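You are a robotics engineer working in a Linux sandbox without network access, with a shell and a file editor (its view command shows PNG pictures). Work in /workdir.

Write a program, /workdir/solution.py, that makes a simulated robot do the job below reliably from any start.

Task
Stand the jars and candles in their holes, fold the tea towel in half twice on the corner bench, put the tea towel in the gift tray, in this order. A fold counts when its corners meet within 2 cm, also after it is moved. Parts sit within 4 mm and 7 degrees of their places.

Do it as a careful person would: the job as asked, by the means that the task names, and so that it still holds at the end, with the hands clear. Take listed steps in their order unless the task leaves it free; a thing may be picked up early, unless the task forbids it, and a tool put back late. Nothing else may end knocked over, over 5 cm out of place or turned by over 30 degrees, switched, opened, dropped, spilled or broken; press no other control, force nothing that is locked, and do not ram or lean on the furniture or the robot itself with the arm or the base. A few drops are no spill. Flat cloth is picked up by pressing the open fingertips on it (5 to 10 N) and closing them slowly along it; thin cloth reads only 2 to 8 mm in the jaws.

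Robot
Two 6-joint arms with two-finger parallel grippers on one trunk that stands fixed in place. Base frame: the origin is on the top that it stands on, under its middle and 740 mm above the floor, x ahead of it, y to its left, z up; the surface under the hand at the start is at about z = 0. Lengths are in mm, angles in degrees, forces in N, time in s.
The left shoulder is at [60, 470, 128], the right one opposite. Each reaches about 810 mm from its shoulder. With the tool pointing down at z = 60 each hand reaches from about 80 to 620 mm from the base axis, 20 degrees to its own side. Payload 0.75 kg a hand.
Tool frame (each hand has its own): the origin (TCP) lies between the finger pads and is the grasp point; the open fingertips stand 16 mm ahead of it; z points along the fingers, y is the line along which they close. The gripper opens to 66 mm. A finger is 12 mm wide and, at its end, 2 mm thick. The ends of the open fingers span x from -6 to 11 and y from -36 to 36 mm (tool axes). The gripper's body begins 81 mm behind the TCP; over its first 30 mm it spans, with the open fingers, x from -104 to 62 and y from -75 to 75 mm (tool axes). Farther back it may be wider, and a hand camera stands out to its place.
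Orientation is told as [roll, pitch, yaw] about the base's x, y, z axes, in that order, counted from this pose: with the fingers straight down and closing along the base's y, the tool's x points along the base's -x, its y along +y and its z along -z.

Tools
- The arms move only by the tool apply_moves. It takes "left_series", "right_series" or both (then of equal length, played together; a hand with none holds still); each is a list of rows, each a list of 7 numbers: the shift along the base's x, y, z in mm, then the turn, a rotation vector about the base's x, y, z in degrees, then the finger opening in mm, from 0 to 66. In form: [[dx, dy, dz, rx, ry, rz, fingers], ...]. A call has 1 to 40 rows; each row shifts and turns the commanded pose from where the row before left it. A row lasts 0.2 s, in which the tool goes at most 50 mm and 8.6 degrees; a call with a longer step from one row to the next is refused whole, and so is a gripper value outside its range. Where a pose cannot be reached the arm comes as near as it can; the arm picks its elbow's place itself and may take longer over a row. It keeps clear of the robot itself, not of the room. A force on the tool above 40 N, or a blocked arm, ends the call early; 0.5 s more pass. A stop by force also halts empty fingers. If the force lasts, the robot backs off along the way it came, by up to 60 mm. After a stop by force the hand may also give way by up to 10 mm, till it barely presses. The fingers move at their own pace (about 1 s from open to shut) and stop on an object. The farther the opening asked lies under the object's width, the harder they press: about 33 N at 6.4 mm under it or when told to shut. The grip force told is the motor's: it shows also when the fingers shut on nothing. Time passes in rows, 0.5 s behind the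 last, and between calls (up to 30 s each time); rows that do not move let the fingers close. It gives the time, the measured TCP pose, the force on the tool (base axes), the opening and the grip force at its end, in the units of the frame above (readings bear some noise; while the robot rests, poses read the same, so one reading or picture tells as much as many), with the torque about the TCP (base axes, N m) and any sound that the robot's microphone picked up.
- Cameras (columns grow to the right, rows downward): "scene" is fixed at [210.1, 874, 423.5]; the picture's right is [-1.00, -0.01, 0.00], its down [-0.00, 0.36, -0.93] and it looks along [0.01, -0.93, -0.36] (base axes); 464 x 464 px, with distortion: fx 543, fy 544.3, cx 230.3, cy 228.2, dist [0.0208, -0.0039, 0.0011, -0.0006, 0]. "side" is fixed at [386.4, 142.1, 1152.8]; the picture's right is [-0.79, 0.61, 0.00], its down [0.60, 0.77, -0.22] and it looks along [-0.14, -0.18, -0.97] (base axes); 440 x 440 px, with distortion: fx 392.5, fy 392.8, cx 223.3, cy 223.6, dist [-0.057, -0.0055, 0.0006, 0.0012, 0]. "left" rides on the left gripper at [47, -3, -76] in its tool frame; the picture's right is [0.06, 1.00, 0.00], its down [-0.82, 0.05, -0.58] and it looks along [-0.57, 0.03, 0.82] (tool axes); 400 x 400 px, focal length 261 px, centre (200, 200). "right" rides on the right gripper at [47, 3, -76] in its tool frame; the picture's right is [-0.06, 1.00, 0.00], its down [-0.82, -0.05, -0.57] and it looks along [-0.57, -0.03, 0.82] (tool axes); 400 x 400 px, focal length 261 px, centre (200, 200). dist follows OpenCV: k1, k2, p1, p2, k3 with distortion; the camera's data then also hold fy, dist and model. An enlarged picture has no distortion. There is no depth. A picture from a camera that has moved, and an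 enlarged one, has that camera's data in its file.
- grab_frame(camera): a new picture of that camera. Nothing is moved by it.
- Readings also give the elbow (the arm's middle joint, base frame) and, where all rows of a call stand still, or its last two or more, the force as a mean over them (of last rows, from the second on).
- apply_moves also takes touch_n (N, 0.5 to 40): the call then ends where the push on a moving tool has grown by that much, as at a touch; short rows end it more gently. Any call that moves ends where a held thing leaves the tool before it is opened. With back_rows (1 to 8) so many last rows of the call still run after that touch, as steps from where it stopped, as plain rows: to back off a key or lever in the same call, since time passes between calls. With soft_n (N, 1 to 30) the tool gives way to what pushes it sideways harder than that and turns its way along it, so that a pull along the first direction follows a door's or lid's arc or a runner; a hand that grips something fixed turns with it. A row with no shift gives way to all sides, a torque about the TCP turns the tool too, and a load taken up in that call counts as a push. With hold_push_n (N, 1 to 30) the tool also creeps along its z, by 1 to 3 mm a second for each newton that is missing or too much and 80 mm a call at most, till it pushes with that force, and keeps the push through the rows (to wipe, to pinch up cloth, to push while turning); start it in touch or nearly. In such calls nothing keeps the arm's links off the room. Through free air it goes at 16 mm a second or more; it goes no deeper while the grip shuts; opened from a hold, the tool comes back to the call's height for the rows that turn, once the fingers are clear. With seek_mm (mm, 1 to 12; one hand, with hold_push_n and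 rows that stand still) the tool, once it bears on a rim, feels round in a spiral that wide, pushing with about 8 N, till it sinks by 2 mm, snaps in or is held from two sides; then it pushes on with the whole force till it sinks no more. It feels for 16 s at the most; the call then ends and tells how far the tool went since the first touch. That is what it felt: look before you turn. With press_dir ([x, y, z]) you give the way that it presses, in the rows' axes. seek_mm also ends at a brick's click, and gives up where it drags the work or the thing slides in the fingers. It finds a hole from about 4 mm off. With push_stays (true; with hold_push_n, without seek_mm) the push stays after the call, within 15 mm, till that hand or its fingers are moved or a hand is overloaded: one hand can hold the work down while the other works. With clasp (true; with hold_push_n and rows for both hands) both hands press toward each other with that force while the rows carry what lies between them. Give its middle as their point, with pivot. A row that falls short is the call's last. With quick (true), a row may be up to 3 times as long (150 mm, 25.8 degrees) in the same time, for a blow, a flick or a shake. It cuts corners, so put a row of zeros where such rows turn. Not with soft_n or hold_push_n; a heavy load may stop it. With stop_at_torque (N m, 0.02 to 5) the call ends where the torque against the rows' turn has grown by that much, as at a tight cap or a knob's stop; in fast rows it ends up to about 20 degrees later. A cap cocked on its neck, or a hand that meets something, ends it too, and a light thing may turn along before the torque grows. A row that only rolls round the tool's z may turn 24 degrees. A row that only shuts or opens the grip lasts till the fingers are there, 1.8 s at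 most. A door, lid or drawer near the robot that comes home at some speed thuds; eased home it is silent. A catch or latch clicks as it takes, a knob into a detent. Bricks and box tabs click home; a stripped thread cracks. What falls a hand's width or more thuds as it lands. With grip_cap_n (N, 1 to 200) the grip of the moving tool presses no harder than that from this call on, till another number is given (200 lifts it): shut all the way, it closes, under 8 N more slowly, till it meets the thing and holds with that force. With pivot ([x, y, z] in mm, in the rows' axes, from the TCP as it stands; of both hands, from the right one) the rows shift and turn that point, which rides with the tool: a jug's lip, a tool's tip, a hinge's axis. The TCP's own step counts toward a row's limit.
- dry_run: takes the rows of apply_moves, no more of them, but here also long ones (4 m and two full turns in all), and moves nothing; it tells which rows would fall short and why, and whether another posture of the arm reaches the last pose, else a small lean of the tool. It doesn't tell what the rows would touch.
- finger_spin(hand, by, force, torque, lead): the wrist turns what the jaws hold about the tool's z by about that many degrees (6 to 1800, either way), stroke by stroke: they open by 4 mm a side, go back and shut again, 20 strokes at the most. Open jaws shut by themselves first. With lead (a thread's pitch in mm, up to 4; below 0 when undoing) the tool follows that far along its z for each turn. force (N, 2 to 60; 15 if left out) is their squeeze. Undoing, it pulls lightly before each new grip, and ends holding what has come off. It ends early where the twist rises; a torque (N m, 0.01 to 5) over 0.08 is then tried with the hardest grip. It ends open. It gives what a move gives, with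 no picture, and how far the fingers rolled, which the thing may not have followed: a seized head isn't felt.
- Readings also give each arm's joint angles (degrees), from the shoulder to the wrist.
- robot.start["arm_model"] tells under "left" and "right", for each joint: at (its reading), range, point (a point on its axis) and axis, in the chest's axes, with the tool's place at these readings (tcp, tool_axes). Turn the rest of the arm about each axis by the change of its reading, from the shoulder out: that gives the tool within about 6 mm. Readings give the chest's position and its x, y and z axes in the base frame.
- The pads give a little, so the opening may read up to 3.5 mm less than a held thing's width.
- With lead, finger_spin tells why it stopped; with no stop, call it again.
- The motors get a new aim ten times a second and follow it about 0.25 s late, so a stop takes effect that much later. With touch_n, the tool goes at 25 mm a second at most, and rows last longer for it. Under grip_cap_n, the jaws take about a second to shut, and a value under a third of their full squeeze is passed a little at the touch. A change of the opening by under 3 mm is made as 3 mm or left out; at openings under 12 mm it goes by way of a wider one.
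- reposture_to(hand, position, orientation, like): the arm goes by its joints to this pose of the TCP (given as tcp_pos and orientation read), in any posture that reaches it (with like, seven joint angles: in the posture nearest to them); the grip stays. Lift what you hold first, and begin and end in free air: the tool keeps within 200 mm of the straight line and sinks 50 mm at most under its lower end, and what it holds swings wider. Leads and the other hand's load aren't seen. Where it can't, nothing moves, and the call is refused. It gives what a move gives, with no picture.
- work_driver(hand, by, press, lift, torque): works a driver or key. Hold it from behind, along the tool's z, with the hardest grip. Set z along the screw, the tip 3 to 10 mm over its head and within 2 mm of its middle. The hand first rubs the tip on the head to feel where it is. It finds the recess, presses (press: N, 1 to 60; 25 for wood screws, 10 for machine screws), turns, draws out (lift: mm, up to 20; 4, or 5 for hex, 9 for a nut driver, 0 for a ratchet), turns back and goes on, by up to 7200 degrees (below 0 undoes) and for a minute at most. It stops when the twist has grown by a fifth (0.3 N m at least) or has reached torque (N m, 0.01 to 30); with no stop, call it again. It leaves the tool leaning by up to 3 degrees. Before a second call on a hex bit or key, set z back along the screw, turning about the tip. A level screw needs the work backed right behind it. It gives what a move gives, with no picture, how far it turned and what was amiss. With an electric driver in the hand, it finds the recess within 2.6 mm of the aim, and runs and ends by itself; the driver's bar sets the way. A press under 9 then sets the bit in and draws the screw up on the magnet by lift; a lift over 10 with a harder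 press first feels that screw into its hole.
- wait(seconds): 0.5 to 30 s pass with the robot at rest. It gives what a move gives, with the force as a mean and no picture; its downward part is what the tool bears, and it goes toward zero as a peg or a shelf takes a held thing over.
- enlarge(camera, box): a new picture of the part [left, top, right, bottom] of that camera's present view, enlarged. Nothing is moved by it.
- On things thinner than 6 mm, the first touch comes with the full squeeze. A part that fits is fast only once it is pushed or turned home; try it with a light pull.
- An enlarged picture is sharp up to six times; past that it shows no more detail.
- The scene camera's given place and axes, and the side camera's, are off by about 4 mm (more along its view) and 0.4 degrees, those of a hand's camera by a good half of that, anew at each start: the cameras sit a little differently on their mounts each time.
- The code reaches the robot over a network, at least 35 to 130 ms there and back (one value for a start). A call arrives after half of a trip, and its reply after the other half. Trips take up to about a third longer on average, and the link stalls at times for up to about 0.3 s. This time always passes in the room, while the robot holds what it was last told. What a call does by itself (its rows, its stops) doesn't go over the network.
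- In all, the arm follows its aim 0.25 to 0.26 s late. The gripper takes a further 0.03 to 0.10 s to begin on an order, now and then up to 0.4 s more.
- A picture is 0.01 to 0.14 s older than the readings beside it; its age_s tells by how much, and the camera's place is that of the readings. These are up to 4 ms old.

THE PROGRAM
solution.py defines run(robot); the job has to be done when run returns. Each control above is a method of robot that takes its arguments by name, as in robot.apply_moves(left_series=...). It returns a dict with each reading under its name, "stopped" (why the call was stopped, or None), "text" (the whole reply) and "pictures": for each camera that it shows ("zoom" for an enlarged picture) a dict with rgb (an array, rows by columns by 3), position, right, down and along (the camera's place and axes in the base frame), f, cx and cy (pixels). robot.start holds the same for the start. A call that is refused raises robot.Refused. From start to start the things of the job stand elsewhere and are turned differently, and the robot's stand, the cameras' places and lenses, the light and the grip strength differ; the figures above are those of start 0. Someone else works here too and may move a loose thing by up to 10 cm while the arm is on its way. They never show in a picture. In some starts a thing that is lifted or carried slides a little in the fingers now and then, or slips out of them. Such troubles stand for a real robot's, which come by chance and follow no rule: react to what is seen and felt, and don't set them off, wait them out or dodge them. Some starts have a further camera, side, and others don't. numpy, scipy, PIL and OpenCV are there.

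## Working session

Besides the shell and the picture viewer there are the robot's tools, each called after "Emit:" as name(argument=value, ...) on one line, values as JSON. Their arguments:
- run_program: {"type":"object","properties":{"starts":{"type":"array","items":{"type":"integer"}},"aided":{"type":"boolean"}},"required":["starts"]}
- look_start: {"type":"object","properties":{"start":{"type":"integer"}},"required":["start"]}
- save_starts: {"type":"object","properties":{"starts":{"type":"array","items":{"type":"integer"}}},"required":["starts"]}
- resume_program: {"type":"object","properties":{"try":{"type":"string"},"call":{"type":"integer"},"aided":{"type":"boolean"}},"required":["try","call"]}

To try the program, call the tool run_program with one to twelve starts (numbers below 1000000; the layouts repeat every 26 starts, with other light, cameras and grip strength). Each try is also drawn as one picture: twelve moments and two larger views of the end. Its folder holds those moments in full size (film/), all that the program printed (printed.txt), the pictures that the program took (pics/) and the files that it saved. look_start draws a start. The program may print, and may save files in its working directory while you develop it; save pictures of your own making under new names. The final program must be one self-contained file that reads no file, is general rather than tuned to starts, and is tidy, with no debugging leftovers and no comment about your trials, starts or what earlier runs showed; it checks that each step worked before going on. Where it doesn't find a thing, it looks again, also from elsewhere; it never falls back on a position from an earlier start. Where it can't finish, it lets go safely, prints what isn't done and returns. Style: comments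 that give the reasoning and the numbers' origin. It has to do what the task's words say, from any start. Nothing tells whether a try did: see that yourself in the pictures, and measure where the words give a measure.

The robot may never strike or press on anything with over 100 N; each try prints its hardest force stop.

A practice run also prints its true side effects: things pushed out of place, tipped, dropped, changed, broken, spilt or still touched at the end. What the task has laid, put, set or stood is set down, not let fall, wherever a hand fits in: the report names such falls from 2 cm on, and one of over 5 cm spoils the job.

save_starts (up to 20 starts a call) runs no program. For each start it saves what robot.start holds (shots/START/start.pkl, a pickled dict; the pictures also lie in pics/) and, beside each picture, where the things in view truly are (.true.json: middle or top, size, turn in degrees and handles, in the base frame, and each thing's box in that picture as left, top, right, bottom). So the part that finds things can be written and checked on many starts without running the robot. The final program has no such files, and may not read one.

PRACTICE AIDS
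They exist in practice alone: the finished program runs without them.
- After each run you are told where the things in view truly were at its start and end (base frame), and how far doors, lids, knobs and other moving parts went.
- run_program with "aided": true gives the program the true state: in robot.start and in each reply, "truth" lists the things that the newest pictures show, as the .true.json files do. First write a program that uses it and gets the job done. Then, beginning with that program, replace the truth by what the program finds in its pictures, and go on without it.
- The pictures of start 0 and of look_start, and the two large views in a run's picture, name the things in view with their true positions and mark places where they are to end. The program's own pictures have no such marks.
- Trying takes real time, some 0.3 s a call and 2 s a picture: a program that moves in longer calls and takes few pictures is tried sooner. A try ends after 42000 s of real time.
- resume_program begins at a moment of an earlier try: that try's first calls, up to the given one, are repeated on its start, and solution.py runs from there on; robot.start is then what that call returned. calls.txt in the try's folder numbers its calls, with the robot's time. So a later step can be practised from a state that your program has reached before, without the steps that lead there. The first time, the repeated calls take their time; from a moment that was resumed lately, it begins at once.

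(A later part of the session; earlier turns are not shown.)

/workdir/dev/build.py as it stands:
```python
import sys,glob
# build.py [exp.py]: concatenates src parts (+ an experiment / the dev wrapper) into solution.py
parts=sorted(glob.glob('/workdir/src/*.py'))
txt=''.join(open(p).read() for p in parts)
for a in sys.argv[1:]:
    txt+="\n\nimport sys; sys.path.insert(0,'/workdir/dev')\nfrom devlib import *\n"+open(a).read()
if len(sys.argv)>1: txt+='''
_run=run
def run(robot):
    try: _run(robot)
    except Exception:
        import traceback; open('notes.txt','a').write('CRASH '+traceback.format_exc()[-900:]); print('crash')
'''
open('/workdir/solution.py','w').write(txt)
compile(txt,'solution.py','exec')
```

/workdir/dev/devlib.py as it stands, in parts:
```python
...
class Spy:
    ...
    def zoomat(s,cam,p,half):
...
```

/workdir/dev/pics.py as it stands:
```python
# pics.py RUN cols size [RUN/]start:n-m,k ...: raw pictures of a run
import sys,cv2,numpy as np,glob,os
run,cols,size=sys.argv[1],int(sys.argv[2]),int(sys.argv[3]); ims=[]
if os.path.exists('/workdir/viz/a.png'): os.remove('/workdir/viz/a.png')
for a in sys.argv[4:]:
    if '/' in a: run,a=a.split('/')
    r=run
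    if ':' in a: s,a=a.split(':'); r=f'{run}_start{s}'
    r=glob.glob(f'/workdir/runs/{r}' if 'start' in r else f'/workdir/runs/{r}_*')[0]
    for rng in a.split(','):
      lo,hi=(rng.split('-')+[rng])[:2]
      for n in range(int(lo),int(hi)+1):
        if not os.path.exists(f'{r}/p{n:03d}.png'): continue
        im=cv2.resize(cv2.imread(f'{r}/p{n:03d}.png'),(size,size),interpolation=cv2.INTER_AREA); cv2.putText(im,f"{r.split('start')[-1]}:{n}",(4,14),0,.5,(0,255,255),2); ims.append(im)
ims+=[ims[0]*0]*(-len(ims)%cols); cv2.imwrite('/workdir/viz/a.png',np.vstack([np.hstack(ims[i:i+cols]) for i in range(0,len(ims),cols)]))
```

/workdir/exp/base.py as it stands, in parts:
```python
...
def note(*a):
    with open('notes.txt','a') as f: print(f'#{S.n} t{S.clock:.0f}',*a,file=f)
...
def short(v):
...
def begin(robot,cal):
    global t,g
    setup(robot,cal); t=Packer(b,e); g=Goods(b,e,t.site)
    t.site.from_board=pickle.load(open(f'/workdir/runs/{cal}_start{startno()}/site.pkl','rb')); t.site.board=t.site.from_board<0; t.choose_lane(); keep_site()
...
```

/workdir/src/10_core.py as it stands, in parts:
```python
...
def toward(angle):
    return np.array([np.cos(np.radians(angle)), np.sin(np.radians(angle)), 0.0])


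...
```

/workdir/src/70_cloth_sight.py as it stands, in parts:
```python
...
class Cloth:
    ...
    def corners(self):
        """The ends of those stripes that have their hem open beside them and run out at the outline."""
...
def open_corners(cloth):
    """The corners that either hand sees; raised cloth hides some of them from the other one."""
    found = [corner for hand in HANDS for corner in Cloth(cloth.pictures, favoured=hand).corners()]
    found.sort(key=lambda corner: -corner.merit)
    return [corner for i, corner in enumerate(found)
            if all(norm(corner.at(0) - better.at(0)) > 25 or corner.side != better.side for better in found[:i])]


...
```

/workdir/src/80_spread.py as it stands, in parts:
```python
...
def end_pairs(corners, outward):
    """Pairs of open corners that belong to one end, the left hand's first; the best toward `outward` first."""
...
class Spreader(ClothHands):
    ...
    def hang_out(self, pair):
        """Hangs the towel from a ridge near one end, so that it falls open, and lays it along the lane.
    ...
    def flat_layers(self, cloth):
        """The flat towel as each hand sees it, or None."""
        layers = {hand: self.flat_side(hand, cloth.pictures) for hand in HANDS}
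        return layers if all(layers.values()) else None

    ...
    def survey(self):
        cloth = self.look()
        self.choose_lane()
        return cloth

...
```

Emit:
run_program(starts=[2,3,5,7,9,10,12,13,16,18,19,24], aided=true)

```text
start 2: the program ran to its end; ended at 466 s after 204 calls; force stops 0; side effects: none; picture: runs/116_start2/film.png
truly, at the start (base frame, mm): gift tray middle [317.0, -305.0, 12.0], turned -74.0 degrees; jam jar middle [256.0, 394.0, 33.0], turned -90.0 degrees; jam jar middle [330.0, 394.0, 33.0], turned -90.0 degrees; jam jar middle [404.0, 394.0, 33.0], turned -90.0 degrees; beeswax candle middle [256.0, 326.0, 41.0], turned -90.0 degrees; beeswax candle middle [352.0, 326.0, 41.0], turned -94.0 degrees; beeswax candle middle [404.0, 326.0, 41.0], turned -90.0 degrees; tea towel middle [339.0, 25.0, 21.0], its own corners [[338.0, 142.0, 2.0], [279.0, 7.0, 2.0], [370.0, -80.0, 1.0], [404.0, 107.0, 1.0]], 23% lying open; corner bench top [300.0, 28.0, 0.0], turned -90.0 degrees; gift tray top [262.0, -320.0, 6.0], turned -74.0 degrees; plywood goods board middle [330.0, 362.0, 5.0], turned -90.0 degrees
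truly, at the end (base frame, mm): gift tray middle [308.0, -299.0, 12.0], turned -75.0 degrees; jam jar middle [256.0, 394.0, 33.0], turned -90.0 degrees; jam jar middle [330.0, 394.0, 33.0], turned -90.0 degrees; jam jar middle [404.0, 394.0, 33.0], turned -90.0 degrees; beeswax candle middle [256.0, 326.0, 41.0], turned -90.0 degrees; beeswax candle middle [352.0, 326.0, 41.0], turned -94.0 degrees; beeswax candle middle [404.0, 326.0, 41.0], turned -90.0 degrees; tea towel middle [247.0, -308.0, 10.0], its own corners [[211.0, -413.0, 7.0], [209.0, -414.0, 11.0], [208.0, -414.0, 13.0], [218.0, -413.0, 14.0]], 26% lying open; corner bench top [300.0, 28.0, 0.0], turned -90.0 degrees; gift tray top [253.0, -314.0, 6.0], turned -75.0 degrees; plywood goods board middle [330.0, 362.0, 5.0], turned -90.0 degrees; green t-shirt middle [379.0, 560.0, 35.0], its own corners (two of the hem, then the upper outer ends) [[281.0, 538.0, 2.0], [371.0, 525.0, 1.0], [450.0, 489.0, 1.0], [344.0, 658.0, 1.0]], the middle of its top edge [476.0, 599.0, 8.0], 22% lying open

start 3: the simulator could not run this start; take another

start 5: the program ran to its end; ended at 455 s after 203 calls; force stops 0; side effects: none; picture: runs/116_start5/film.png
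truly, at the start (base frame, mm): gift tray middle [332.0, -246.0, 12.0], turned 50.0 degrees; jam jar middle [248.0, 337.0, 33.0], turned -123.0 degrees; jam jar middle [350.0, 320.0, 33.0], turned 88.0 degrees; jam jar middle [422.0, 322.0, 33.0], turned -49.0 degrees; beeswax candle middle [256.0, 276.0, 41.0], turned -90.0 degrees; beeswax candle middle [337.0, 268.0, 41.0], turned 77.0 degrees; beeswax candle middle [423.0, 258.0, 41.0], turned 64.0 degrees; tea towel middle [371.0, -17.0, 23.0], its own corners [[382.0, 89.0, 2.0], [315.0, -38.0, 1.0], [377.0, -139.0, 25.0], [457.0, 47.0, 1.0]], 22% lying open; corner bench top [300.0, -22.0, 0.0], turned -90.0 degrees; gift tray top [376.0, -283.0, 6.0], turned 50.0 degrees; plywood goods board middle [330.0, 312.0, 5.0], turned -90.0 degrees; green t-shirt middle [379.0, 510.0, 35.0], its own corners (two of the hem, then the upper outer ends) [[281.0, 488.0, 2.0], [371.0, 475.0, 1.0], [450.0, 439.0, 1.0], [344.0, 608.0, 1.0]], the middle of its top edge [476.0, 549.0, 8.0], 22% lying open
truly, at the end (base frame, mm): gift tray middle [321.0, -261.0, 12.0], turned 50.0 degrees; jam jar middle [248.0, 337.0, 33.0], turned -123.0 degrees; jam jar middle [350.0, 320.0, 33.0], turned 88.0 degrees; jam jar middle [422.0, 322.0, 33.0], turned -49.0 degrees; beeswax candle middle [256.0, 276.0, 41.0], turned -90.0 degrees; beeswax candle middle [337.0, 268.0, 41.0], turned 77.0 degrees; beeswax candle middle [423.0, 258.0, 41.0], turned 64.0 degrees; tea towel middle [360.0, -279.0, 9.0], its own corners [[255.0, -312.0, 7.0], [254.0, -314.0, 9.0], [253.0, -311.0, 13.0], [281.0, -322.0, 12.0]], 27% lying open; corner bench top [300.0, -22.0, 0.0], turned -90.0 degrees; gift tray top [365.0, -298.0, 6.0], turned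 50.0 degrees; plywood goods board middle [330.0, 312.0, 5.0], turned -90.0 degrees; green t-shirt middle [379.0, 510.0, 35.0], its own corners (two of the hem, then the upper outer ends) [[281.0, 488.0, 2.0], [371.0, 475.0, 1.0], [450.0, 439.0, 1.0], [344.0, 608.0, 1.0]], the middle of its top edge [476.0, 549.0, 8.0], 22% lying open

start 7: the program ran to its end; ended at 403 s after 182 calls; force stops 0; side effects: none; picture: runs/116_start7/film.png
truly, at the start (base frame, mm): gift tray middle [410.0, -368.0, 12.0], turned -85.0 degrees; jam jar middle [321.0, 388.0, 33.0], turned -86.0 degrees; jam jar middle [395.0, 393.0, 33.0], turned -86.0 degrees; jam jar middle [456.0, 390.0, 33.0], turned 130.0 degrees; beeswax candle middle [326.0, 320.0, 41.0], turned -86.0 degrees; beeswax candle middle [392.0, 311.0, 41.0], turned -76.0 degrees; beeswax candle middle [473.0, 330.0, 41.0], turned -86.0 degrees; tea towel middle [447.0, 113.0, 21.0], its own corners [[483.0, 220.0, 1.0], [398.0, 104.0, 1.0], [431.0, -8.0, 1.0], [537.0, 188.0, 2.0]], 19% lying open; corner bench top [350.0, 28.0, 0.0], turned -90.0 degrees; gift tray top [353.0, -373.0, 6.0], turned -85.0 degrees; plywood goods board middle [397.0, 361.0, 5.0], turned -86.0 degrees; green t-shirt middle [428.0, 560.0, 35.0], its own corners (two of the hem, then the upper outer ends) [[331.0, 539.0, 2.0], [421.0, 525.0, 1.0], [500.0, 489.0, 1.0], [394.0, 658.0, 1.0]], the middle of its top edge [526.0, 599.0, 8.0], 22% lying open
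truly, at the end (base frame, mm): gift tray middle [410.0, -368.0, 12.0], turned -85.0 degrees; jam jar middle [321.0, 388.0, 33.0], turned -86.0 degrees; jam jar middle [395.0, 393.0, 33.0], turned -86.0 degrees; jam jar middle [456.0, 390.0, 33.0], turned 130.0 degrees; beeswax candle middle [326.0, 320.0, 41.0], turned -86.0 degrees; beeswax candle middle [392.0, 311.0, 41.0], turned -76.0 degrees; beeswax candle middle [473.0, 330.0, 41.0], turned -86.0 degrees; tea towel middle [350.0, -372.0, 10.0], its own corners [[293.0, -466.0, 7.0], [293.0, -468.0, 9.0], [291.0, -468.0, 11.0], [307.0, -474.0, 10.0]], 26% lying open; corner bench top [350.0, 28.0, 0.0], turned -90.0 degrees; gift tray top [353.0, -373.0, 6.0], turned -85.0 degrees; plywood goods board middle [397.0, 361.0, 5.0], turned -86.0 degrees; green t-shirt middle [428.0, 560.0, 35.0], its own corners (two of the hem, then the upper outer ends) [[331.0, 539.0, 2.0], [421.0, 525.0, 1.0], [500.0, 489.0, 1.0], [394.0, 658.0, 1.0]], the middle of its top edge [526.0, 599.0, 8.0], 22% lying open

start 9: the program ran to its end; ended at 459 s after 198 calls; force stops 0; side effects: none; picture: runs/116_start9/film.png
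truly, at the start (base frame, mm): gift tray middle [327.0, -303.0, 12.0], turned 157.0 degrees; jam jar middle [295.0, 294.0, 33.0], turned -171.0 degrees; jam jar middle [380.0, 270.0, 33.0], turned 83.0 degrees; jam jar middle [459.0, 285.0, 33.0], turned -93.0 degrees; beeswax candle middle [315.0, 240.0, 41.0], turned 51.0 degrees; beeswax candle middle [381.0, 221.0, 41.0], turned -93.0 degrees; beeswax candle middle [455.0, 217.0, 41.0], turned -93.0 degrees; tea towel middle [395.0, -54.0, 22.0], its own corners [[411.0, 55.0, 1.0], [348.0, -68.0, 1.0], [418.0, -162.0, 1.0], [480.0, 22.0, 1.0]], 23% lying open; corner bench top [350.0, -72.0, 0.0], turned -90.0 degrees; gift tray top [349.0, -250.0, 6.0], turned 157.0 degrees; plywood goods board middle [383.0, 257.0, 5.0], turned -93.0 degrees; green t-shirt middle [429.0, 460.0, 35.0], its own corners (two of the hem, then the upper outer ends) [[331.0, 438.0, 2.0], [421.0, 425.0, 1.0], [500.0, 389.0, 1.0], [394.0, 558.0, 1.0]], the middle of its top edge [526.0, 499.0, 8.0], 22% lying open
truly, at the end (base frame, mm): gift tray middle [331.0, -301.0, 12.0], turned 157.0 degrees; jam jar middle [295.0, 294.0, 33.0], turned -171.0 degrees; jam jar middle [380.0, 270.0, 33.0], turned 83.0 degrees; jam jar middle [459.0, 285.0, 33.0], turned -93.0 degrees; beeswax candle middle [315.0, 240.0, 41.0], turned 51.0 degrees; beeswax candle middle [381.0, 221.0, 41.0], turned -93.0 degrees; beeswax candle middle [455.0, 217.0, 41.0], turned -93.0 degrees; tea towel middle [358.0, -249.0, 10.0], its own corners [[302.0, -151.0, 7.0], [297.0, -152.0, 9.0], [306.0, -152.0, 10.0], [297.0, -155.0, 11.0]], 27% lying open; corner bench top [350.0, -72.0, 0.0], turned -90.0 degrees; gift tray top [353.0, -249.0, 6.0],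 turned 157.0 degrees; plywood goods board middle [383.0, 257.0, 5.0], turned -93.0 degrees; green t-shirt middle [429.0, 460.0, 35.0], its own corners (two of the hem, then the upper outer ends) [[331.0, 438.0, 2.0], [421.0, 425.0, 1.0], [500.0, 389.0, 1.0], [394.0, 558.0, 1.0]], the middle of its top edge [526.0, 499.0, 8.0], 22% lying open

start 10: the simulator could not run this start; take another

start 12: the program ran to its end; ended at 883 s after 365 calls; force stops 0; side effects: none; picture: runs/116_start12/film.png
truly, at the start (base frame, mm): gift tray middle [368.0, -220.0, 12.0], turned 4.0 degrees; jam jar middle [199.0, 399.0, 33.0], turned -120.0 degrees; jam jar middle [280.0, 408.0, 33.0], turned -42.0 degrees; jam jar middle [363.0, 358.0, 33.0], turned -91.0 degrees; beeswax candle middle [222.0, 319.0, 41.0], turned -86.0 degrees; beeswax candle middle [265.0, 330.0, 41.0], turned 173.0 degrees; beeswax candle middle [333.0, 307.0, 41.0], turned 13.0 degrees; tea towel middle [311.0, 30.0, 23.0], its own corners [[326.0, 149.0, 2.0], [259.0, 16.0, 1.0], [331.0, -81.0, 25.0], [404.0, 91.0, 4.0]], 22% lying open; corner bench top [250.0, 28.0, 0.0], turned -90.0 degrees; gift tray top [371.0, -277.0, 6.0], turned 4.0 degrees; plywood goods board middle [294.0, 360.0, 5.0], turned -86.0 degrees; green t-shirt middle [328.0, 560.0, 35.0], its own corners (two of the hem, then the upper outer ends) [[231.0, 538.0, 2.0], [321.0, 525.0, 1.0], [400.0, 489.0, 1.0], [294.0, 658.0, 1.0]], the middle of its top edge [426.0, 599.0, 8.0], 22% lying open
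truly, at the end (base frame, mm): gift tray middle [356.0, -371.0, 12.0], turned 4.0 degrees; jam jar middle [199.0, 399.0, 33.0], turned -120.0 degrees; jam jar middle [280.0, 408.0, 33.0], turned -42.0 degrees; jam jar middle [363.0, 358.0, 33.0], turned -91.0 degrees; beeswax candle middle [222.0, 319.0, 41.0], turned -86.0 degrees; beeswax candle middle [265.0, 330.0, 41.0], turned 173.0 degrees; beeswax candle middle [333.0, 307.0, 41.0], turned 13.0 degrees; tea towel middle [304.0, 32.0, 12.0], its own corners [[264.0, 1.0, 1.0], [466.0, 62.0, 16.0], [266.0, 11.0, 25.0], [181.0, 15.0, 24.0]], 29% lying open; corner bench top [250.0, 28.0, 0.0], turned -90.0 degrees; gift tray top [359.0, -428.0, 6.0], turned 4.0 degrees; plywood goods board middle [294.0, 360.0, 5.0], turned -86.0 degrees; green t-shirt middle [328.0, 560.0, 35.0], its own corners (two of the hem, then the upper outer ends) [[231.0, 538.0, 2.0], [321.0, 525.0, 1.0], [400.0, 489.0, 1.0], [294.0, 658.0, 1.0]], the middle of its top edge [426.0, 599.0, 8.0], 22% lying open
Stopped: the tea towel cannot be spread out. Not done: fold the tea towel twice and put it in the tray; put the tray back and check it.

start 13: the program ran to its end; ended at 422 s after 194 calls; force stops 0; side effects: none; picture: runs/116_start13/film.png
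truly, at the start (base frame, mm): gift tray middle [319.0, -244.0, 12.0], turned -154.0 degrees; jam jar middle [245.0, 356.0, 33.0], turned -87.0 degrees; jam jar middle [319.0, 360.0, 33.0], turned -87.0 degrees; jam jar middle [393.0, 365.0, 33.0], turned -87.0 degrees; beeswax candle middle [283.0, 295.0, 41.0], turned -66.0 degrees; beeswax candle middle [323.0, 293.0, 41.0], turned -87.0 degrees; beeswax candle middle [417.0, 278.0, 41.0], turned 5.0 degrees; tea towel middle [395.0, -15.0, 25.0], its own corners [[420.0, 90.0, 2.0], [337.0, -25.0, 2.0], [377.0, -139.0, 11.0], [476.0, 23.0, 1.0]], 24% lying open; corner bench top [300.0, -22.0, 0.0], turned -90.0 degrees; gift tray top [293.0, -193.0, 6.0], turned -154.0 degrees; plywood goods board middle [321.0, 328.0, 5.0], turned -87.0 degrees; green t-shirt middle [378.0, 510.0, 35.0], its own corners (two of the hem, then the upper outer ends) [[281.0, 489.0, 2.0], [371.0, 475.0, 1.0], [450.0, 439.0, 1.0], [344.0, 608.0, 1.0]], the middle of its top edge [476.0, 549.0, 8.0], 22% lying open
truly, at the end (base frame, mm): gift tray middle [324.0, -248.0, 12.0], turned -154.0 degrees; jam jar middle [245.0, 356.0, 33.0], turned -87.0 degrees; jam jar middle [319.0, 360.0, 33.0], turned -87.0 degrees; jam jar middle [393.0, 365.0, 33.0], turned -87.0 degrees; beeswax candle middle [283.0, 295.0, 41.0], turned -66.0 degrees; beeswax candle middle [323.0, 293.0, 41.0], turned -87.0 degrees; beeswax candle middle [417.0, 278.0, 41.0], turned 5.0 degrees; tea towel middle [296.0, -194.0, 10.0], its own corners [[185.0, -174.0, 7.0], [185.0, -180.0, 9.0], [185.0, -174.0, 14.0], [187.0, -189.0, 12.0]], 27% lying open; corner bench top [300.0, -22.0, 0.0], turned -90.0 degrees; gift tray top [299.0, -197.0, 6.0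], turned -154.0 degrees; plywood goods board middle [321.0, 328.0, 5.0], turned -87.0 degrees; green t-shirt middle [378.0, 510.0, 35.0], its own corners (two of the hem, then the upper outer ends) [[281.0, 489.0, 2.0], [371.0, 475.0, 1.0], [450.0, 439.0, 1.0], [344.0, 608.0, 1.0]], the middle of its top edge [476.0, 549.0, 8.0], 22% lying open

start 16: the simulator could not run this start; take another

start 18: the program ran to its end; ended at 664 s after 255 calls; force stops 0; side effects: none; picture: runs/116_start18/film.png
truly, at the start (base frame, mm): gift tray middle [330.0, -461.0, 12.0], turned 14.0 degrees; jam jar middle [322.0, 199.0, 33.0], turned 69.0 degrees; jam jar middle [379.0, 250.0, 33.0], turned -86.0 degrees; jam jar middle [453.0, 255.0, 33.0], turned -86.0 degrees; beeswax candle middle [432.0, 181.0, 41.0], turned 150.0 degrees; beeswax candle middle [302.0, 261.0, 41.0], turned 177.0 degrees; beeswax candle middle [513.0, 250.0, 35.0], turned 13.0 degrees; tea towel middle [423.0, -45.0, 21.0], its own corners [[437.0, 71.0, 2.0], [368.0, -59.0, 1.0], [444.0, -160.0, 1.0], [454.0, 29.0, 1.0]], 24% lying open; corner bench top [350.0, -72.0, 0.0], turned -90.0 degrees; gift tray top [343.0, -516.0, 6.0], turned 14.0 degrees; plywood goods board middle [382.0, 218.0, 5.0], turned -86.0 degrees; green t-shirt middle [428.0, 460.0, 35.0], its own corners (two of the hem, then the upper outer ends) [[331.0, 439.0, 2.0], [421.0, 425.0, 1.0], [500.0, 389.0, 1.0], [394.0, 558.0, 1.0]], the middle of its top edge [526.0, 499.0, 8.0], 22% lying open
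truly, at the end (base frame, mm): gift tray middle [330.0, -461.0, 12.0], turned 14.0 degrees; jam jar middle [322.0, 199.0, 33.0], turned 69.0 degrees; jam jar middle [379.0, 250.0, 33.0], turned -86.0 degrees; jam jar middle [453.0, 255.0, 33.0], turned -86.0 degrees; beeswax candle middle [432.0, 181.0, 41.0], turned 150.0 degrees; beeswax candle middle [302.0, 261.0, 41.0], turned 177.0 degrees; beeswax candle middle [513.0, 250.0, 35.0], turned 13.0 degrees; tea towel middle [388.0, -45.0, 2.0], its own corners [[214.0, -189.0, 1.0], [442.0, -174.0, 3.0], [442.0, 93.0, 8.0], [225.0, 72.0, 1.0]], 79% lying open; corner bench top [350.0, -72.0, 0.0], turned -90.0 degrees; gift tray top [343.0, -516.0, 6.0], turned 14.0 degrees; green t-shirt middle [428.0, 460.0, 35.0], its own corners (two of the hem, then the upper outer ends) [[331.0, 439.0, 2.0], [421.0, 425.0, 1.0], [500.0, 389.0, 1.0], [394.0, 558.0, 1.0]], the middle of its top edge [526.0, 499.0, 8.0], 22% lying open; plywood goods board middle [382.0, 218.0, 5.0], turned -86.0 degrees
Stopped: the tea towel cannot be spread out. Not done: fold the tea towel twice and put it in the tray; put the tray back and check it.

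start 19: the program ran to its end; ended at 429 s after 185 calls; force stops 0; side effects: none; picture: runs/116_start19/film.png
truly, at the start (base frame, mm): gift tray middle [347.0, -229.0, 12.0], turned 180.0 degrees; jam jar middle [306.0, 294.0, 33.0], turned -90.0 degrees; jam jar middle [380.0, 294.0, 33.0], turned -90.0 degrees; jam jar middle [464.0, 311.0, 33.0], turned 8.0 degrees; beeswax candle middle [442.0, 234.0, 41.0], turned -165.0 degrees; beeswax candle middle [380.0, 226.0, 41.0], turned -90.0 degrees; beeswax candle middle [362.0, 172.0, 35.0], turned -15.0 degrees; tea towel middle [430.0, 12.0, 24.0], its own corners [[448.0, 119.0, 1.0], [377.0, -6.0, 1.0], [421.0, -116.0, 7.0], [485.0, 68.0, 2.0]], 21% lying open; corner bench top [350.0, -72.0, 0.0], turned -90.0 degrees; gift tray top [347.0, -172.0, 6.0], turned 180.0 degrees; plywood goods board middle [380.0, 262.0, 5.0], turned -90.0 degrees; green t-shirt middle [428.0, 460.0, 35.0], its own corners (two of the hem, then the upper outer ends) [[331.0, 439.0, 2.0], [421.0, 425.0, 1.0], [500.0, 389.0, 1.0], [394.0, 558.0, 1.0]], the middle of its top edge [526.0, 499.0, 8.0], 22% lying open
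truly, at the end (base frame, mm): gift tray middle [346.0, -231.0, 12.0], turned 179.0 degrees; jam jar middle [306.0, 294.0, 33.0], turned -90.0 degrees; jam jar middle [380.0, 294.0, 33.0], turned -90.0 degrees; jam jar middle [464.0, 311.0, 33.0], turned 8.0 degrees; beeswax candle middle [442.0, 234.0, 41.0], turned -165.0 degrees; beeswax candle middle [380.0, 226.0, 41.0], turned -90.0 degrees; beeswax candle middle [362.0, 172.0, 35.0], turned -15.0 degrees; tea towel middle [344.0, -176.0, 10.0], its own corners [[249.0, -118.0, 7.0], [247.0, -120.0, 8.0], [246.0, -117.0, 10.0], [244.0, -128.0, 11.0]], 26% lying open; corner bench top [350.0, -72.0, 0.0], turned -90.0 degrees; gift tray top [347.0, -174.0, 6.0], turned 179.0 degrees; plywood goods board middle [380.0, 262.0, 5.0], turned -90.0 degrees; green t-shirt middle [428.0, 460.0, 35.0], its own corners (two of the hem, then the upper outer ends) [[331.0, 439.0, 2.0], [421.0, 425.0, 1.0], [500.0, 389.0, 1.0], [394.0, 558.0, 1.0]], the middle of its top edge [526.0, 499.0, 8.0], 22% lying open

start 24: the program ran to its end; ended at 491 s after 212 calls; force stops 0; side effects: none; picture: runs/116_start24/film.png
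truly, at the start (base frame, mm): gift tray middle [325.0, -204.0, 12.0], turned -122.0 degrees; jam jar middle [256.0, 344.0, 33.0], turned -90.0 degrees; jam jar middle [366.0, 283.0, 33.0], turned 83.0 degrees; jam jar middle [318.0, 339.0, 33.0], turned 87.0 degrees; beeswax candle middle [253.0, 258.0, 41.0], turned -178.0 degrees; beeswax candle middle [465.0, 238.0, 35.0], turned -145.0 degrees; beeswax candle middle [296.0, 281.0, 41.0], turned -100.0 degrees; tea towel middle [357.0, 26.0, 22.0], its own corners [[370.0, 144.0, 2.0], [300.0, 11.0, 1.0], [355.0, -52.0, 1.0], [417.0, 96.0, 1.0]], 22% lying open; corner bench top [300.0, -22.0, 0.0], turned -90.0 degrees; gift tray top [277.0, -174.0, 6.0], turned -122.0 degrees; plywood goods board middle [330.0, 312.0, 5.0], turned -90.0 degrees; green t-shirt middle [379.0, 510.0, 35.0], its own corners (two of the hem, then the upper outer ends) [[281.0, 488.0, 2.0], [371.0, 475.0, 1.0], [450.0, 439.0, 1.0], [344.0, 608.0, 1.0]], the middle of its top edge [476.0, 549.0, 8.0], 22% lying open
truly, at the end (base frame, mm): gift tray middle [321.0, -194.0, 12.0], turned -121.0 degrees; jam jar middle [256.0, 344.0, 33.0], turned -90.0 degrees; jam jar middle [366.0, 283.0, 33.0], turned 83.0 degrees; jam jar middle [318.0, 339.0, 33.0], turned 87.0 degrees; beeswax candle middle [253.0, 258.0, 41.0], turned -178.0 degrees; beeswax candle middle [465.0, 238.0, 35.0], turned -145.0 degrees; beeswax candle middle [296.0, 281.0, 41.0], turned -100.0 degrees; tea towel middle [270.0, -164.0, 10.0], its own corners [[168.0, -210.0, 7.0], [168.0, -214.0, 9.0], [168.0, -203.0, 10.0], [178.0, -219.0, 11.0]], 27% lying open; corner bench top [300.0, -22.0, 0.0], turned -90.0 degrees; gift tray top [272.0, -165.0,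 6.0], turned -121.0 degrees; plywood goods board middle [330.0, 312.0, 5.0], turned -90.0 degrees; green t-shirt middle [379.0, 510.0, 35.0], its own corners (two of the hem, then the upper outer ends) [[281.0, 488.0, 2.0], [371.0, 475.0, 1.0], [450.0, 439.0, 1.0], [344.0, 608.0, 1.0]], the middle of its top edge [476.0, 549.0, 8.0], 22% lying open
```

```bash
cd /workdir; python3 dev/brief.py 116; python3 dev/corn.py 116
```

```text
2: |#47 pull hang F(2.5,3.0) str24 F(-3.3,-2.4) H#106(4,3|m9) H#114(6,2|m5) Q#147(11|140x200) Q#155(11|141x204) Q#185(11|141x202) Q#203(10|142x202) END t466
3: |#41 pull
5: |#48 pull hang F(1.8,2.5) str20 F(-2.5,-1.6) H#107(8,26|m15) H#115(5,27|m5) H#123(4,27|m5) Q#155(34|141x203) Q#163(35|138x202) Q#193(31|140x207) Q#202(30|141x207) END t455
7: |#31 pull hang F(1.2,2.1) str17 F(-1.9,-1.0) H#91(3,5|m6) H#99(4,5|m6) H#107(3,5|m5) Q#139(9|142x200) Q#147(10|141x206) Q#179(17|142x205) Q#181(17|142x205) END t403
9: |#41 pull hang F(4.3,4.2) str32 F(-2.9,-2.7) H#109(11,3|m7) H#117(9,2|m6) Q#149(17|140x205) Q#157(12|138x208) Q#187(10|141x206) Q#197(9|141x204) END t459
10: |#45 pull
12: |#41 pull wide hang F(1.8,2.5) str20 hang hang F(-1.8,-1.8) str10 F(1.2,1.3) H#158(6,3|m7) H#166(13,7|m9) Q#198(21|139x203) Q#206(21|139x206) SLIP#213 ['stow', 'take_quarter', 'sweep'] 0.0 65.8 set_down Q#217(21|139x203) SLIP#224 ['stow', 'take_quarter', 'sweep'] 0.0 65.8 set_down Q#228(20|140x203) SLIP#235 ['stow', 'take_quarter', 'sweep'] 0.0 65.8 set_down Q#239(21|140x203) SLIP#246 ['stow', 'take_quarter', 'sweep'] 0.0 65.8 set_down Q#250(21|139x202) pull pull pull shak pull pull- shak pull pull- shak pull TROUBLE#362 the tea towel cannot be spread out set_down END t883
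13: |#41 pull hang F(3.4,4.0) str29 F(-3.4,-3.0) H#103(8,5|m7) H#111(6,6|m4) Q#145(16|140x201) Q#153(17|141x204) Q#184(16|140x204) Q#193(15|140x203) END t422
16: |#48 pull
18: |#31 pull hang F(1.2,1.4) str15 F(-1.8,-1.0) H#89(4,21|m7) H#97(8,20|m3) Q#129(225|221x197) pull pull pull wide hang hang pull STOP#231 stopped in row 8 (right hand): the held thing left the tool hang hang TROUBLE#252 the tea towel cannot be spread out set_down END t664
19: |#38 pull hang F(1.2,1.3) str15 F(-0.6,-0.4) H#96(6,7|m10) H#104(5,5|m5) Q#136(18|140x204) Q#144(16|136x203) Q#175(12|140x205) Q#184(11|140x204) END t429
24: |#46 pull hang F(2.5,2.6) str23 F(-1.8,-1.5) H#105(5,10|m7) H#113(3,10|m5) H#121(3,10|m4) Q#154(24|142x198) Q#162(13|141x204) Q#194(19|145x200) Q#211(18|143x201) END t491
2 half top-bottom: left [0. 2.] right [-2.  1.] w 263
  fold2  c3( -2, -5,z10) c0(  4, -1,z 1) c1(  4,  1,z 6) max 12 140x200
  bay    c3(  2,-11,z14) c0(  0, -4,z 7) c1(  1, -2,z11) max 11 141x202
5 half top-bottom: left [-2. -2.] right [-19. -20.] w 263
  fold2  c3(-10,-30,z 6) c0( -1,  3,z 1) c1(  1,  3,z 4) max 35 141x203
  turn   c3(-14,-29,z 6) c0( -1,  4,z 1) c1( -1,  3,z 4) max 35 138x202
  bay    c3( -8,-31,z12) c0( -0, -2,z 7) c1(  1, -3,z 9) max 32 140x207
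7 half top-bottom: left [1. 2.] right [-5. -1.] w 265
  fold2  c3( -5, -4,z 7) c0(  1,  0,z 1) c1( -0,  1,z 3) max 9 142x200
  turn   c3( -0, -9,z 7) c0(  0, -1,z 1) c1( -1,  1,z 3) max 11 141x206
  bay    c3(  7,-15,z10) c0( -2, -2,z 7) c1(  0, -2,z 9) max 17 142x205
9 half top-bottom: left [-2. -2.] right [-1. -1.] w 260
  fold2  c3( -4, -4,z 6) c0( 11, -1,z 1) c1( 13, -2,z 4) max 17 140x205
  turn   c3( -1, -3,z 6) c0( 11, -4,z 1) c1( 11, -4,z 5) max 13 138x208
  bay    c3(  8, -7,z11) c0(  4, -1,z 7) c1(  9, -4,z 9) max 10 141x206
12 half top-bottom: left [  4. -13.] right [ 6. -4.] w 246
  fold2  c3(  3,  6,z 9) c0( 15,  9,z 3) c1( 12,  6,z 1) max 21 139x203
  turn   c3(  1,  9,z 9) c0( 14,  9,z 3) c1( 12,  7,z 1) max 21 139x203
13 half top-bottom: left [-1. -3.] right [-6. -3.] w 268
  fold2  c3(  1,-16,z 6) c0(  4, -1,z 1) c1(  6, -4,z 4) max 16 140x201
  bay    c3(  4,-15,z12) c0(  0,  0,z 7) c1(  3, -5,z 9) max 16 140x204
18 half top-bottom: left [1. 7.] right [-15. -13.] w 257
  fold2  c3(-58,-218,z11) c0( 25, -9,z 1) c1( 24,-10,z 4) max 226 221x197
19 half top-bottom: left [-0.  1.] right [-2. -5.] w 267
  fold2  c3(  3,-13,z 5) c0( -1,  5,z 1) c1( -1,  4,z 3) max 19 140x204
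  turn   c3(  1,-13,z 6) c0( -1,  2,z 1) c1( -2,  3,z 3) max 16 136x203
  bay    c3(  4,-11,z11) c0( -3, -1,z 7) c1( -1, -3,z 8) max 12 140x205
24 half top-bottom: left [-1.  2.] right [-1.  2.] w 255
  fold2  c3( -7, -4,z14) c0(  4, 14,z 1) c1(  6, 15,z 5) max 25 142x198
  turn   c3(  4,-12,z 5) c0(  5, -2,z 1) c1(  5,  1,z 3) max 14 141x204
  bay    c3( 10,-17,z11) c0(  6, -4,z 7) c1( 10, -6,z 9) max 20 145x200
```

```bash
cd /workdir; for s in 3 10 16; do echo "== $s"; tail -2 runs/116_start$s/notes.txt | cut -c1-170; tail -2 runs/116_start$s/log.txt | cut -c1-260; ls runs/116_start$s | grep -v -E '^[kp][0-9]'| tr '\n' ' '; done; for s in 5 18 12 2 7 9 13 19 24; do echo "== $s"; grep -E "LOOK|HALF" runs/116_start$s/notes.txt | grep -B1 -m1 HALF | cut -c1-170; done
```

```text
== 3
#46 t85 LOOK [20, 21, 22, 23] (412,101,2) (337,-28,1) (377,-147,1) (478,27,1) gaps [149, 201, 99, 125, 250, 151]
#52 t104 pull_apart Cloth [C-1(490,26,0)L126..C-1(510,-0,0)L131] -> True open 0.0 0.0
#56 pic 26 {'camera': 'left', 'box': [85, 59, 363, 337]} 
#57 pic 27 {'camera': 'right', 'box': [26, 55, 330, 359]} 
cal.pkl log.txt moves.pkl notes.txt pics printed.txt site.pkl solution.py == 10
#50 t89 LOOK [19, 20, 21, 22] (440,201,1) (372,74,3) (413,-23,1) (511,130,22) gaps [144, 182, 102, 105, 225, 151]
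#56 t110 pull_apart Cloth [C1(448,183,0)L44..C1(366,104,0)L121] -> True open 0.0 0.0
#56 t=110.1 apply left_s=4 right_=4 l [490.2, 149.4, 57.8] [4.2, -2.9, 28.2] F[-0.3, 0.3, -2.5] o0.0 g23.9 | r [149.4, -30.0, 73.3] [-2.4, 0.0, 28.4] F[0.5, -0.1, -2.8] o0.0 g24.2
#57 t=117.8 apply left_s=35 right_=35 l [273.6, 142.3, 299.5] [7.8, 47.7, 169.9] F[-1.2, 4.1, -3.4] o65.7 g0.0 | r [274.9, -75.8, 297.5] [-8.4, 44.8, -172.1] F[0.1, -4.6, -1.9] o66.1 g0.0
cal.pkl log.txt moves.pkl notes.txt pics printed.txt site.pkl solution.py == 16
#53 t94 LOOK [21, 22, 23, 24] (400,95,2) (327,-11,2) (444,-173,1) (457,54,3) gaps [128, 227, 70, 199, 271, 145]
#59 t114 pull_apart Cloth [C1(420,-159,0)L87..C1(505,-55,0)L140] -> True open 0.0 0.0
#58 t=112.1 apply left_s=24 right_=24 hold_p=3 l [489.8, 118.6, 17.8] [0.1, -1.7, -61.8] F[-7.4, 3.9, 4.2] o0.0 g18.5 | r [151.2, -45.4, 19.4] [-0.2, -1.2, 30.1] F[0.7, -3.2, 2.5] o0.0 g18.9
#59 t=113.5 apply left_s=4 right_=4 l [491.0, 123.3, 58.5] [-0.9, 0.7, -61.6] F[-1.2, 1.8, -2.4] o0.0 g19.1 | r [148.0, -45.9, 72.4] [-1.5, -0.1, 30.2] F[0.2, 0.0, -3.0] o0.0 g19.1
cal.pkl log.txt moves.pkl notes.txt pics printed.txt site.pkl solution.py == 5
#92 t192 LOOK [33, 34, 35, 36] (453,153,1) (214,148,3) (221,-126,1) (475,-106,3) gaps [239, 254, 259, 274, 362, 364]
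#107 t241 HALF [39] Half(297,12,0)a-3 n9 miss15 drift-0 c199/192 (216,157,1) (211,151,4) (202,-121,6) (221,-102,5) gaps [8, 26, 259, 272, 278, 253]
== 18
#74 t151 LOOK [29, 30, 31, 32] (461,96,1) (192,107,3) (185,-167,1) (470,-166,3) gaps [269, 285, 262, 274, 381, 389]
#89 t200 HALF [35] Half(313,-51,0)a-1 n9 miss7 drift-2 c198/198 (216,86,1) (214,84,4) (212,-189,1) (228,-176,5) gaps [4, 21, 262, 273, 275, 260]
== 12
#143 t320 LOOK [52, 53, 54, 55] (214,159,1) (462,157,8) (456,-114,2) (221,-117,1) gaps [248, 235, 276, 271, 364, 364]
#158 t366 HALF [58] Half(302,20,0)a1 n9 miss7 drift-3 c196/196 (205,152,3) (210,148,1) (211,-123,1) (208,-122,3) gaps [6, 3, 274, 271, 275, 270]
== 2
#91 t189 LOOK [31, 32, 33, 34] (463,153,1) (202,146,3) (216,-127,1) (481,-120,1) gaps [261, 265, 273, 273, 373, 385]
#106 t235 HALF [37] Half(300,20,0)a-1 n9 miss9 drift-3 c198/196 (210,154,1) (210,156,5) (208,-119,2) (210,-121,1) gaps [4, 3, 275, 275, 273, 277]
== 7
#76 t152 LOOK [29, 30, 31, 32] (465,166,1) (195,152,2) (201,-123,1) (440,-107,1) gaps [270, 239, 274, 275, 391, 356]
#91 t197 HALF [35] Half(300,20,0)a-1 n9 miss6 drift-3 c196/196 (205,163,1) (205,163,4) (197,-110,2) (202,-110,1) gaps [3, 5, 273, 273, 273, 273]
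== 9
#94 t200 LOOK [32, 33, 34, 35] (545,133,8) (166,148,8) (169,-121,1) (448,-108,1) gaps [379, 279, 259, 269, 453, 380]
#109 t259 HALF [38] Half(343,9,0)a-1 n9 miss7 drift-2 c196/197 (250,147,1) (247,143,11) (242,-127,3) (243,-125,1) gaps [11, 3, 272, 270, 274, 268]
== 13
#88 t179 LOOK [34, 35, 36, 37] (504,160,4) (178,142,6) (187,-130,1) (449,-102,1) gaps [326, 263, 267, 272, 429, 364]
#103 t221 HALF [40] Half(301,33,0)a-0 n9 miss7 drift-1 c200/197 (207,171,1) (204,168,8) (203,-106,2) (208,-103,1) gaps [8, 5, 274, 274, 277, 271]
== 19
#81 t168 LOOK [30, 31, 32, 33] (465,113,1) (193,105,4) (197,-172,2) (461,-162,2) gaps [272, 264, 275, 277, 391, 378]
#96 t212 HALF [36] Half(301,-22,0)a0 n9 miss10 drift-1 c196/194 (203,115,1) (203,111,6) (204,-164,4) (206,-157,2) gaps [6, 7, 272, 275, 279, 268]
== 24
#90 t192 LOOK [31, 32, 33, 34] (457,154,1) (209,150,3) (220,-121,8) (461,-115,1) gaps [248, 241, 269, 271, 363, 365]
#105 t240 HALF [37] Half(299,16,0)a-0 n9 miss7 drift-2 c198/196 (208,151,1) (205,150,5) (209,-119,11) (210,-121,1) gaps [5, 10, 272, 269, 270, 271]
```

```bash
cd /workdir && for a in 116_start5 116_start18 114_start3 114_start13 116_start7 116_start2; do echo "== $a"; grep -B1 -A1 -m1 hang_out runs/$a/notes.txt | cut -c1-150; done; python3 dev/pics.py 116 4 480 5:28,32 18:24,28 114/3:27,31 114/13:29,33
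```

```text
== 116_start5
#64 t121 LOOK [25, 26, 27, 28] (504,144,1) (292,40,1) (134,-65,1) (475,-21,4) gaps [236, 343, 167, 189, 424, 192]
#74 t161 hang_out [C1(495,127,0)L152,C-1(501,-24,0)L378] -> True open 43.9 44.3
#79 t166 LOOK [29, 30, 31, 32] (456,160,1) (220,142,3) (216,-128,1) (470,-100,3) gaps [236, 255, 260, 270, 374, 347]
== 116_start18
#47 t86 LOOK [21, 22, 23, 24] (484,84,2) (261,-18,1) (148,-130,1) (475,-128,1) gaps [245, 327, 212, 159, 398, 240]
#57 t122 hang_out [C1(490,66,0)L89,C-1(496,-120,0)L331] -> True open 43.8 44.5
#62 t127 LOOK [25, 26, 27, 28] (462,99,1) (199,97,3) (186,-171,1) (470,-162,3) gaps [263, 284, 261, 268, 386, 374]
== 114_start3
#59 t115 LOOK [24, 25, 26, 27] (499,152,1) (287,47,1) (131,-71,2) (497,-38,1) gaps [236, 367, 190, 195, 430, 226]
#69 t150 hang_out [C1(494,132,0)L106,C-1(513,-30,0)L385] -> True open 43.9 44.2
#74 t155 LOOK [28, 29, 30, 31] (451,138,1) (223,165,3) (197,-105,1) (494,-85,7) gaps [229, 297, 227, 271, 351, 368]
== 114_start13
#60 t108 LOOK [26, 27, 28, 29] (491,157,2) (322,61,1) (150,-48,1) (477,-1,3) gaps [194, 330, 158, 203, 397, 166]
#70 t144 hang_out [C1(495,136,0)L63,C-1(517,4,0)L380] -> True open 44.3 44.3
#75 t149 LOOK [30, 31, 32, 33] (532,165,11) (170,141,4) (177,-129,1) (446,-67,1) gaps [362, 276, 247, 270, 461, 345]
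== 116_start7
#47 t86 LOOK [21, 22, 23, 24] (499,158,1) (328,113,1) (129,-66,1) (516,-15,1) gaps [176, 390, 173, 267, 432, 227]
#57 t120 hang_out [C1(498,136,0)L84,C-1(514,-3,0)L386] -> True open 43.5 44.1
#62 t125 LOOK [25, 26, 27, 28] (467,168,1) (201,146,2) (196,-123,1) (432,-103,1) gaps [266, 236, 273, 269, 397, 339]
== 116_start2
#63 t117 LOOK [23, 24, 25, 26] (493,146,1) (266,64,2) (155,-76,1) (464,-56,1) gaps [241, 309, 204, 178, 404, 231]
#73 t158 hang_out [C1(493,127,0)L117,C-1(483,-63,0)L123] -> True open 44.5 43.4
#78 t163 LOOK [27, 28, 29, 30] (466,163,1) (205,144,3) (204,-128,1) (471,-112,1) gaps [261, 267, 275, 272, 391, 369]
```

View /workdir/viz/a.png

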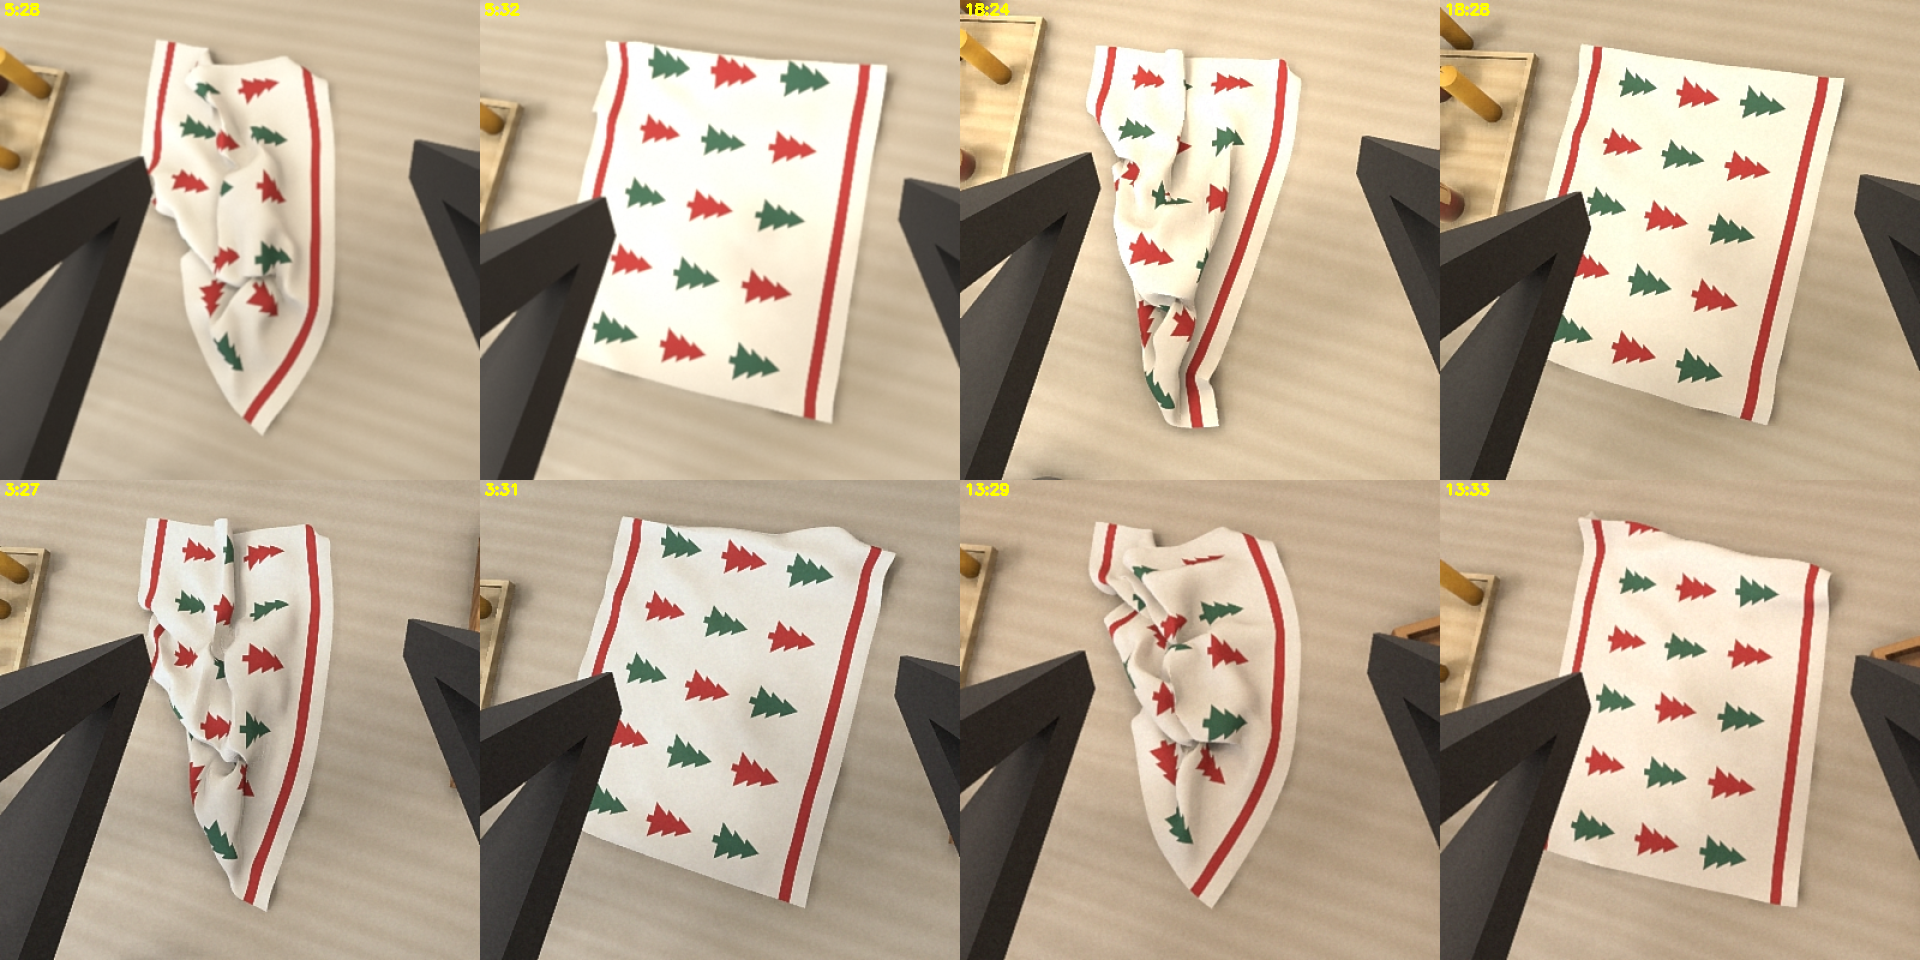

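```bash
cd /workdir
cat > exp/e1.py <<'EOF'
def run(robot):
    begin(robot,'116')
    cloth=t.survey(); pairs=end_pairs(open_corners(cloth),toward(0)*-0.3); note([[c.square for c in p] for p in pairs])
    t.hang_out(pairs[0]); cloth=t.survey(); y=t.flat_layers(cloth)
    c=S.corners()[3]; S.zoomat('scene',c,50); S.zoomat('scene',[330,0,0],220)
    note([(short(k),k.square) for k in open_corners(cloth)])
EOF
python3 dev/build.py exp/base.py exp/e1.py
```

```text
(no output)
```

Emit:
resume_program(try="116_start5", call=79, aided=true)

```text
start 5: the program ran to its end; ended at 211 s after 23 calls; force stops 0; side effects: none; picture: runs/117_start5/film.png
truly, at the start (base frame, mm): gift tray middle [332.0, -246.0, 12.0], turned 50.0 degrees; jam jar middle [248.0, 337.0, 33.0], turned -123.0 degrees; jam jar middle [350.0, 320.0, 33.0], turned 88.0 degrees; jam jar middle [422.0, 322.0, 33.0], turned -49.0 degrees; beeswax candle middle [256.0, 276.0, 41.0], turned -90.0 degrees; beeswax candle middle [337.0, 268.0, 41.0], turned 77.0 degrees; beeswax candle middle [423.0, 258.0, 41.0], turned 64.0 degrees; tea towel middle [371.0, -17.0, 23.0], its own corners [[382.0, 89.0, 2.0], [315.0, -38.0, 1.0], [377.0, -139.0, 25.0], [457.0, 47.0, 1.0]], 22% lying open; corner bench top [300.0, -22.0, 0.0], turned -90.0 degrees; gift tray top [376.0, -283.0, 6.0], turned 50.0 degrees; plywood goods board middle [330.0, 312.0, 5.0], turned -90.0 degrees; green t-shirt middle [379.0, 510.0, 35.0], its own corners (two of the hem, then the upper outer ends) [[281.0, 488.0, 2.0], [371.0, 475.0, 1.0], [450.0, 439.0, 1.0], [344.0, 608.0, 1.0]], the middle of its top edge [476.0, 549.0, 8.0], 22% lying open
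truly, at the end (base frame, mm): gift tray middle [417.0, -372.0, 12.0], turned 50.0 degrees; jam jar middle [248.0, 337.0, 33.0], turned -123.0 degrees; jam jar middle [350.0, 320.0, 33.0], turned 88.0 degrees; jam jar middle [422.0, 322.0, 33.0], turned -49.0 degrees; beeswax candle middle [256.0, 276.0, 41.0], turned -90.0 degrees; beeswax candle middle [337.0, 268.0, 41.0], turned 77.0 degrees; beeswax candle middle [423.0, 258.0, 41.0], turned 64.0 degrees; tea towel middle [393.0, 29.0, 2.0], its own corners [[219.0, 181.0, 1.0], [461.0, 142.0, 4.0], [465.0, -118.0, 2.0], [221.0, -78.0, 16.0]], 82% lying open; corner bench top [300.0, -22.0, 0.0], turned -90.0 degrees; gift tray top [460.0, -409.0, 6.0], turned 50.0 degrees; plywood goods board middle [330.0, 312.0, 5.0], turned -90.0 degrees
```

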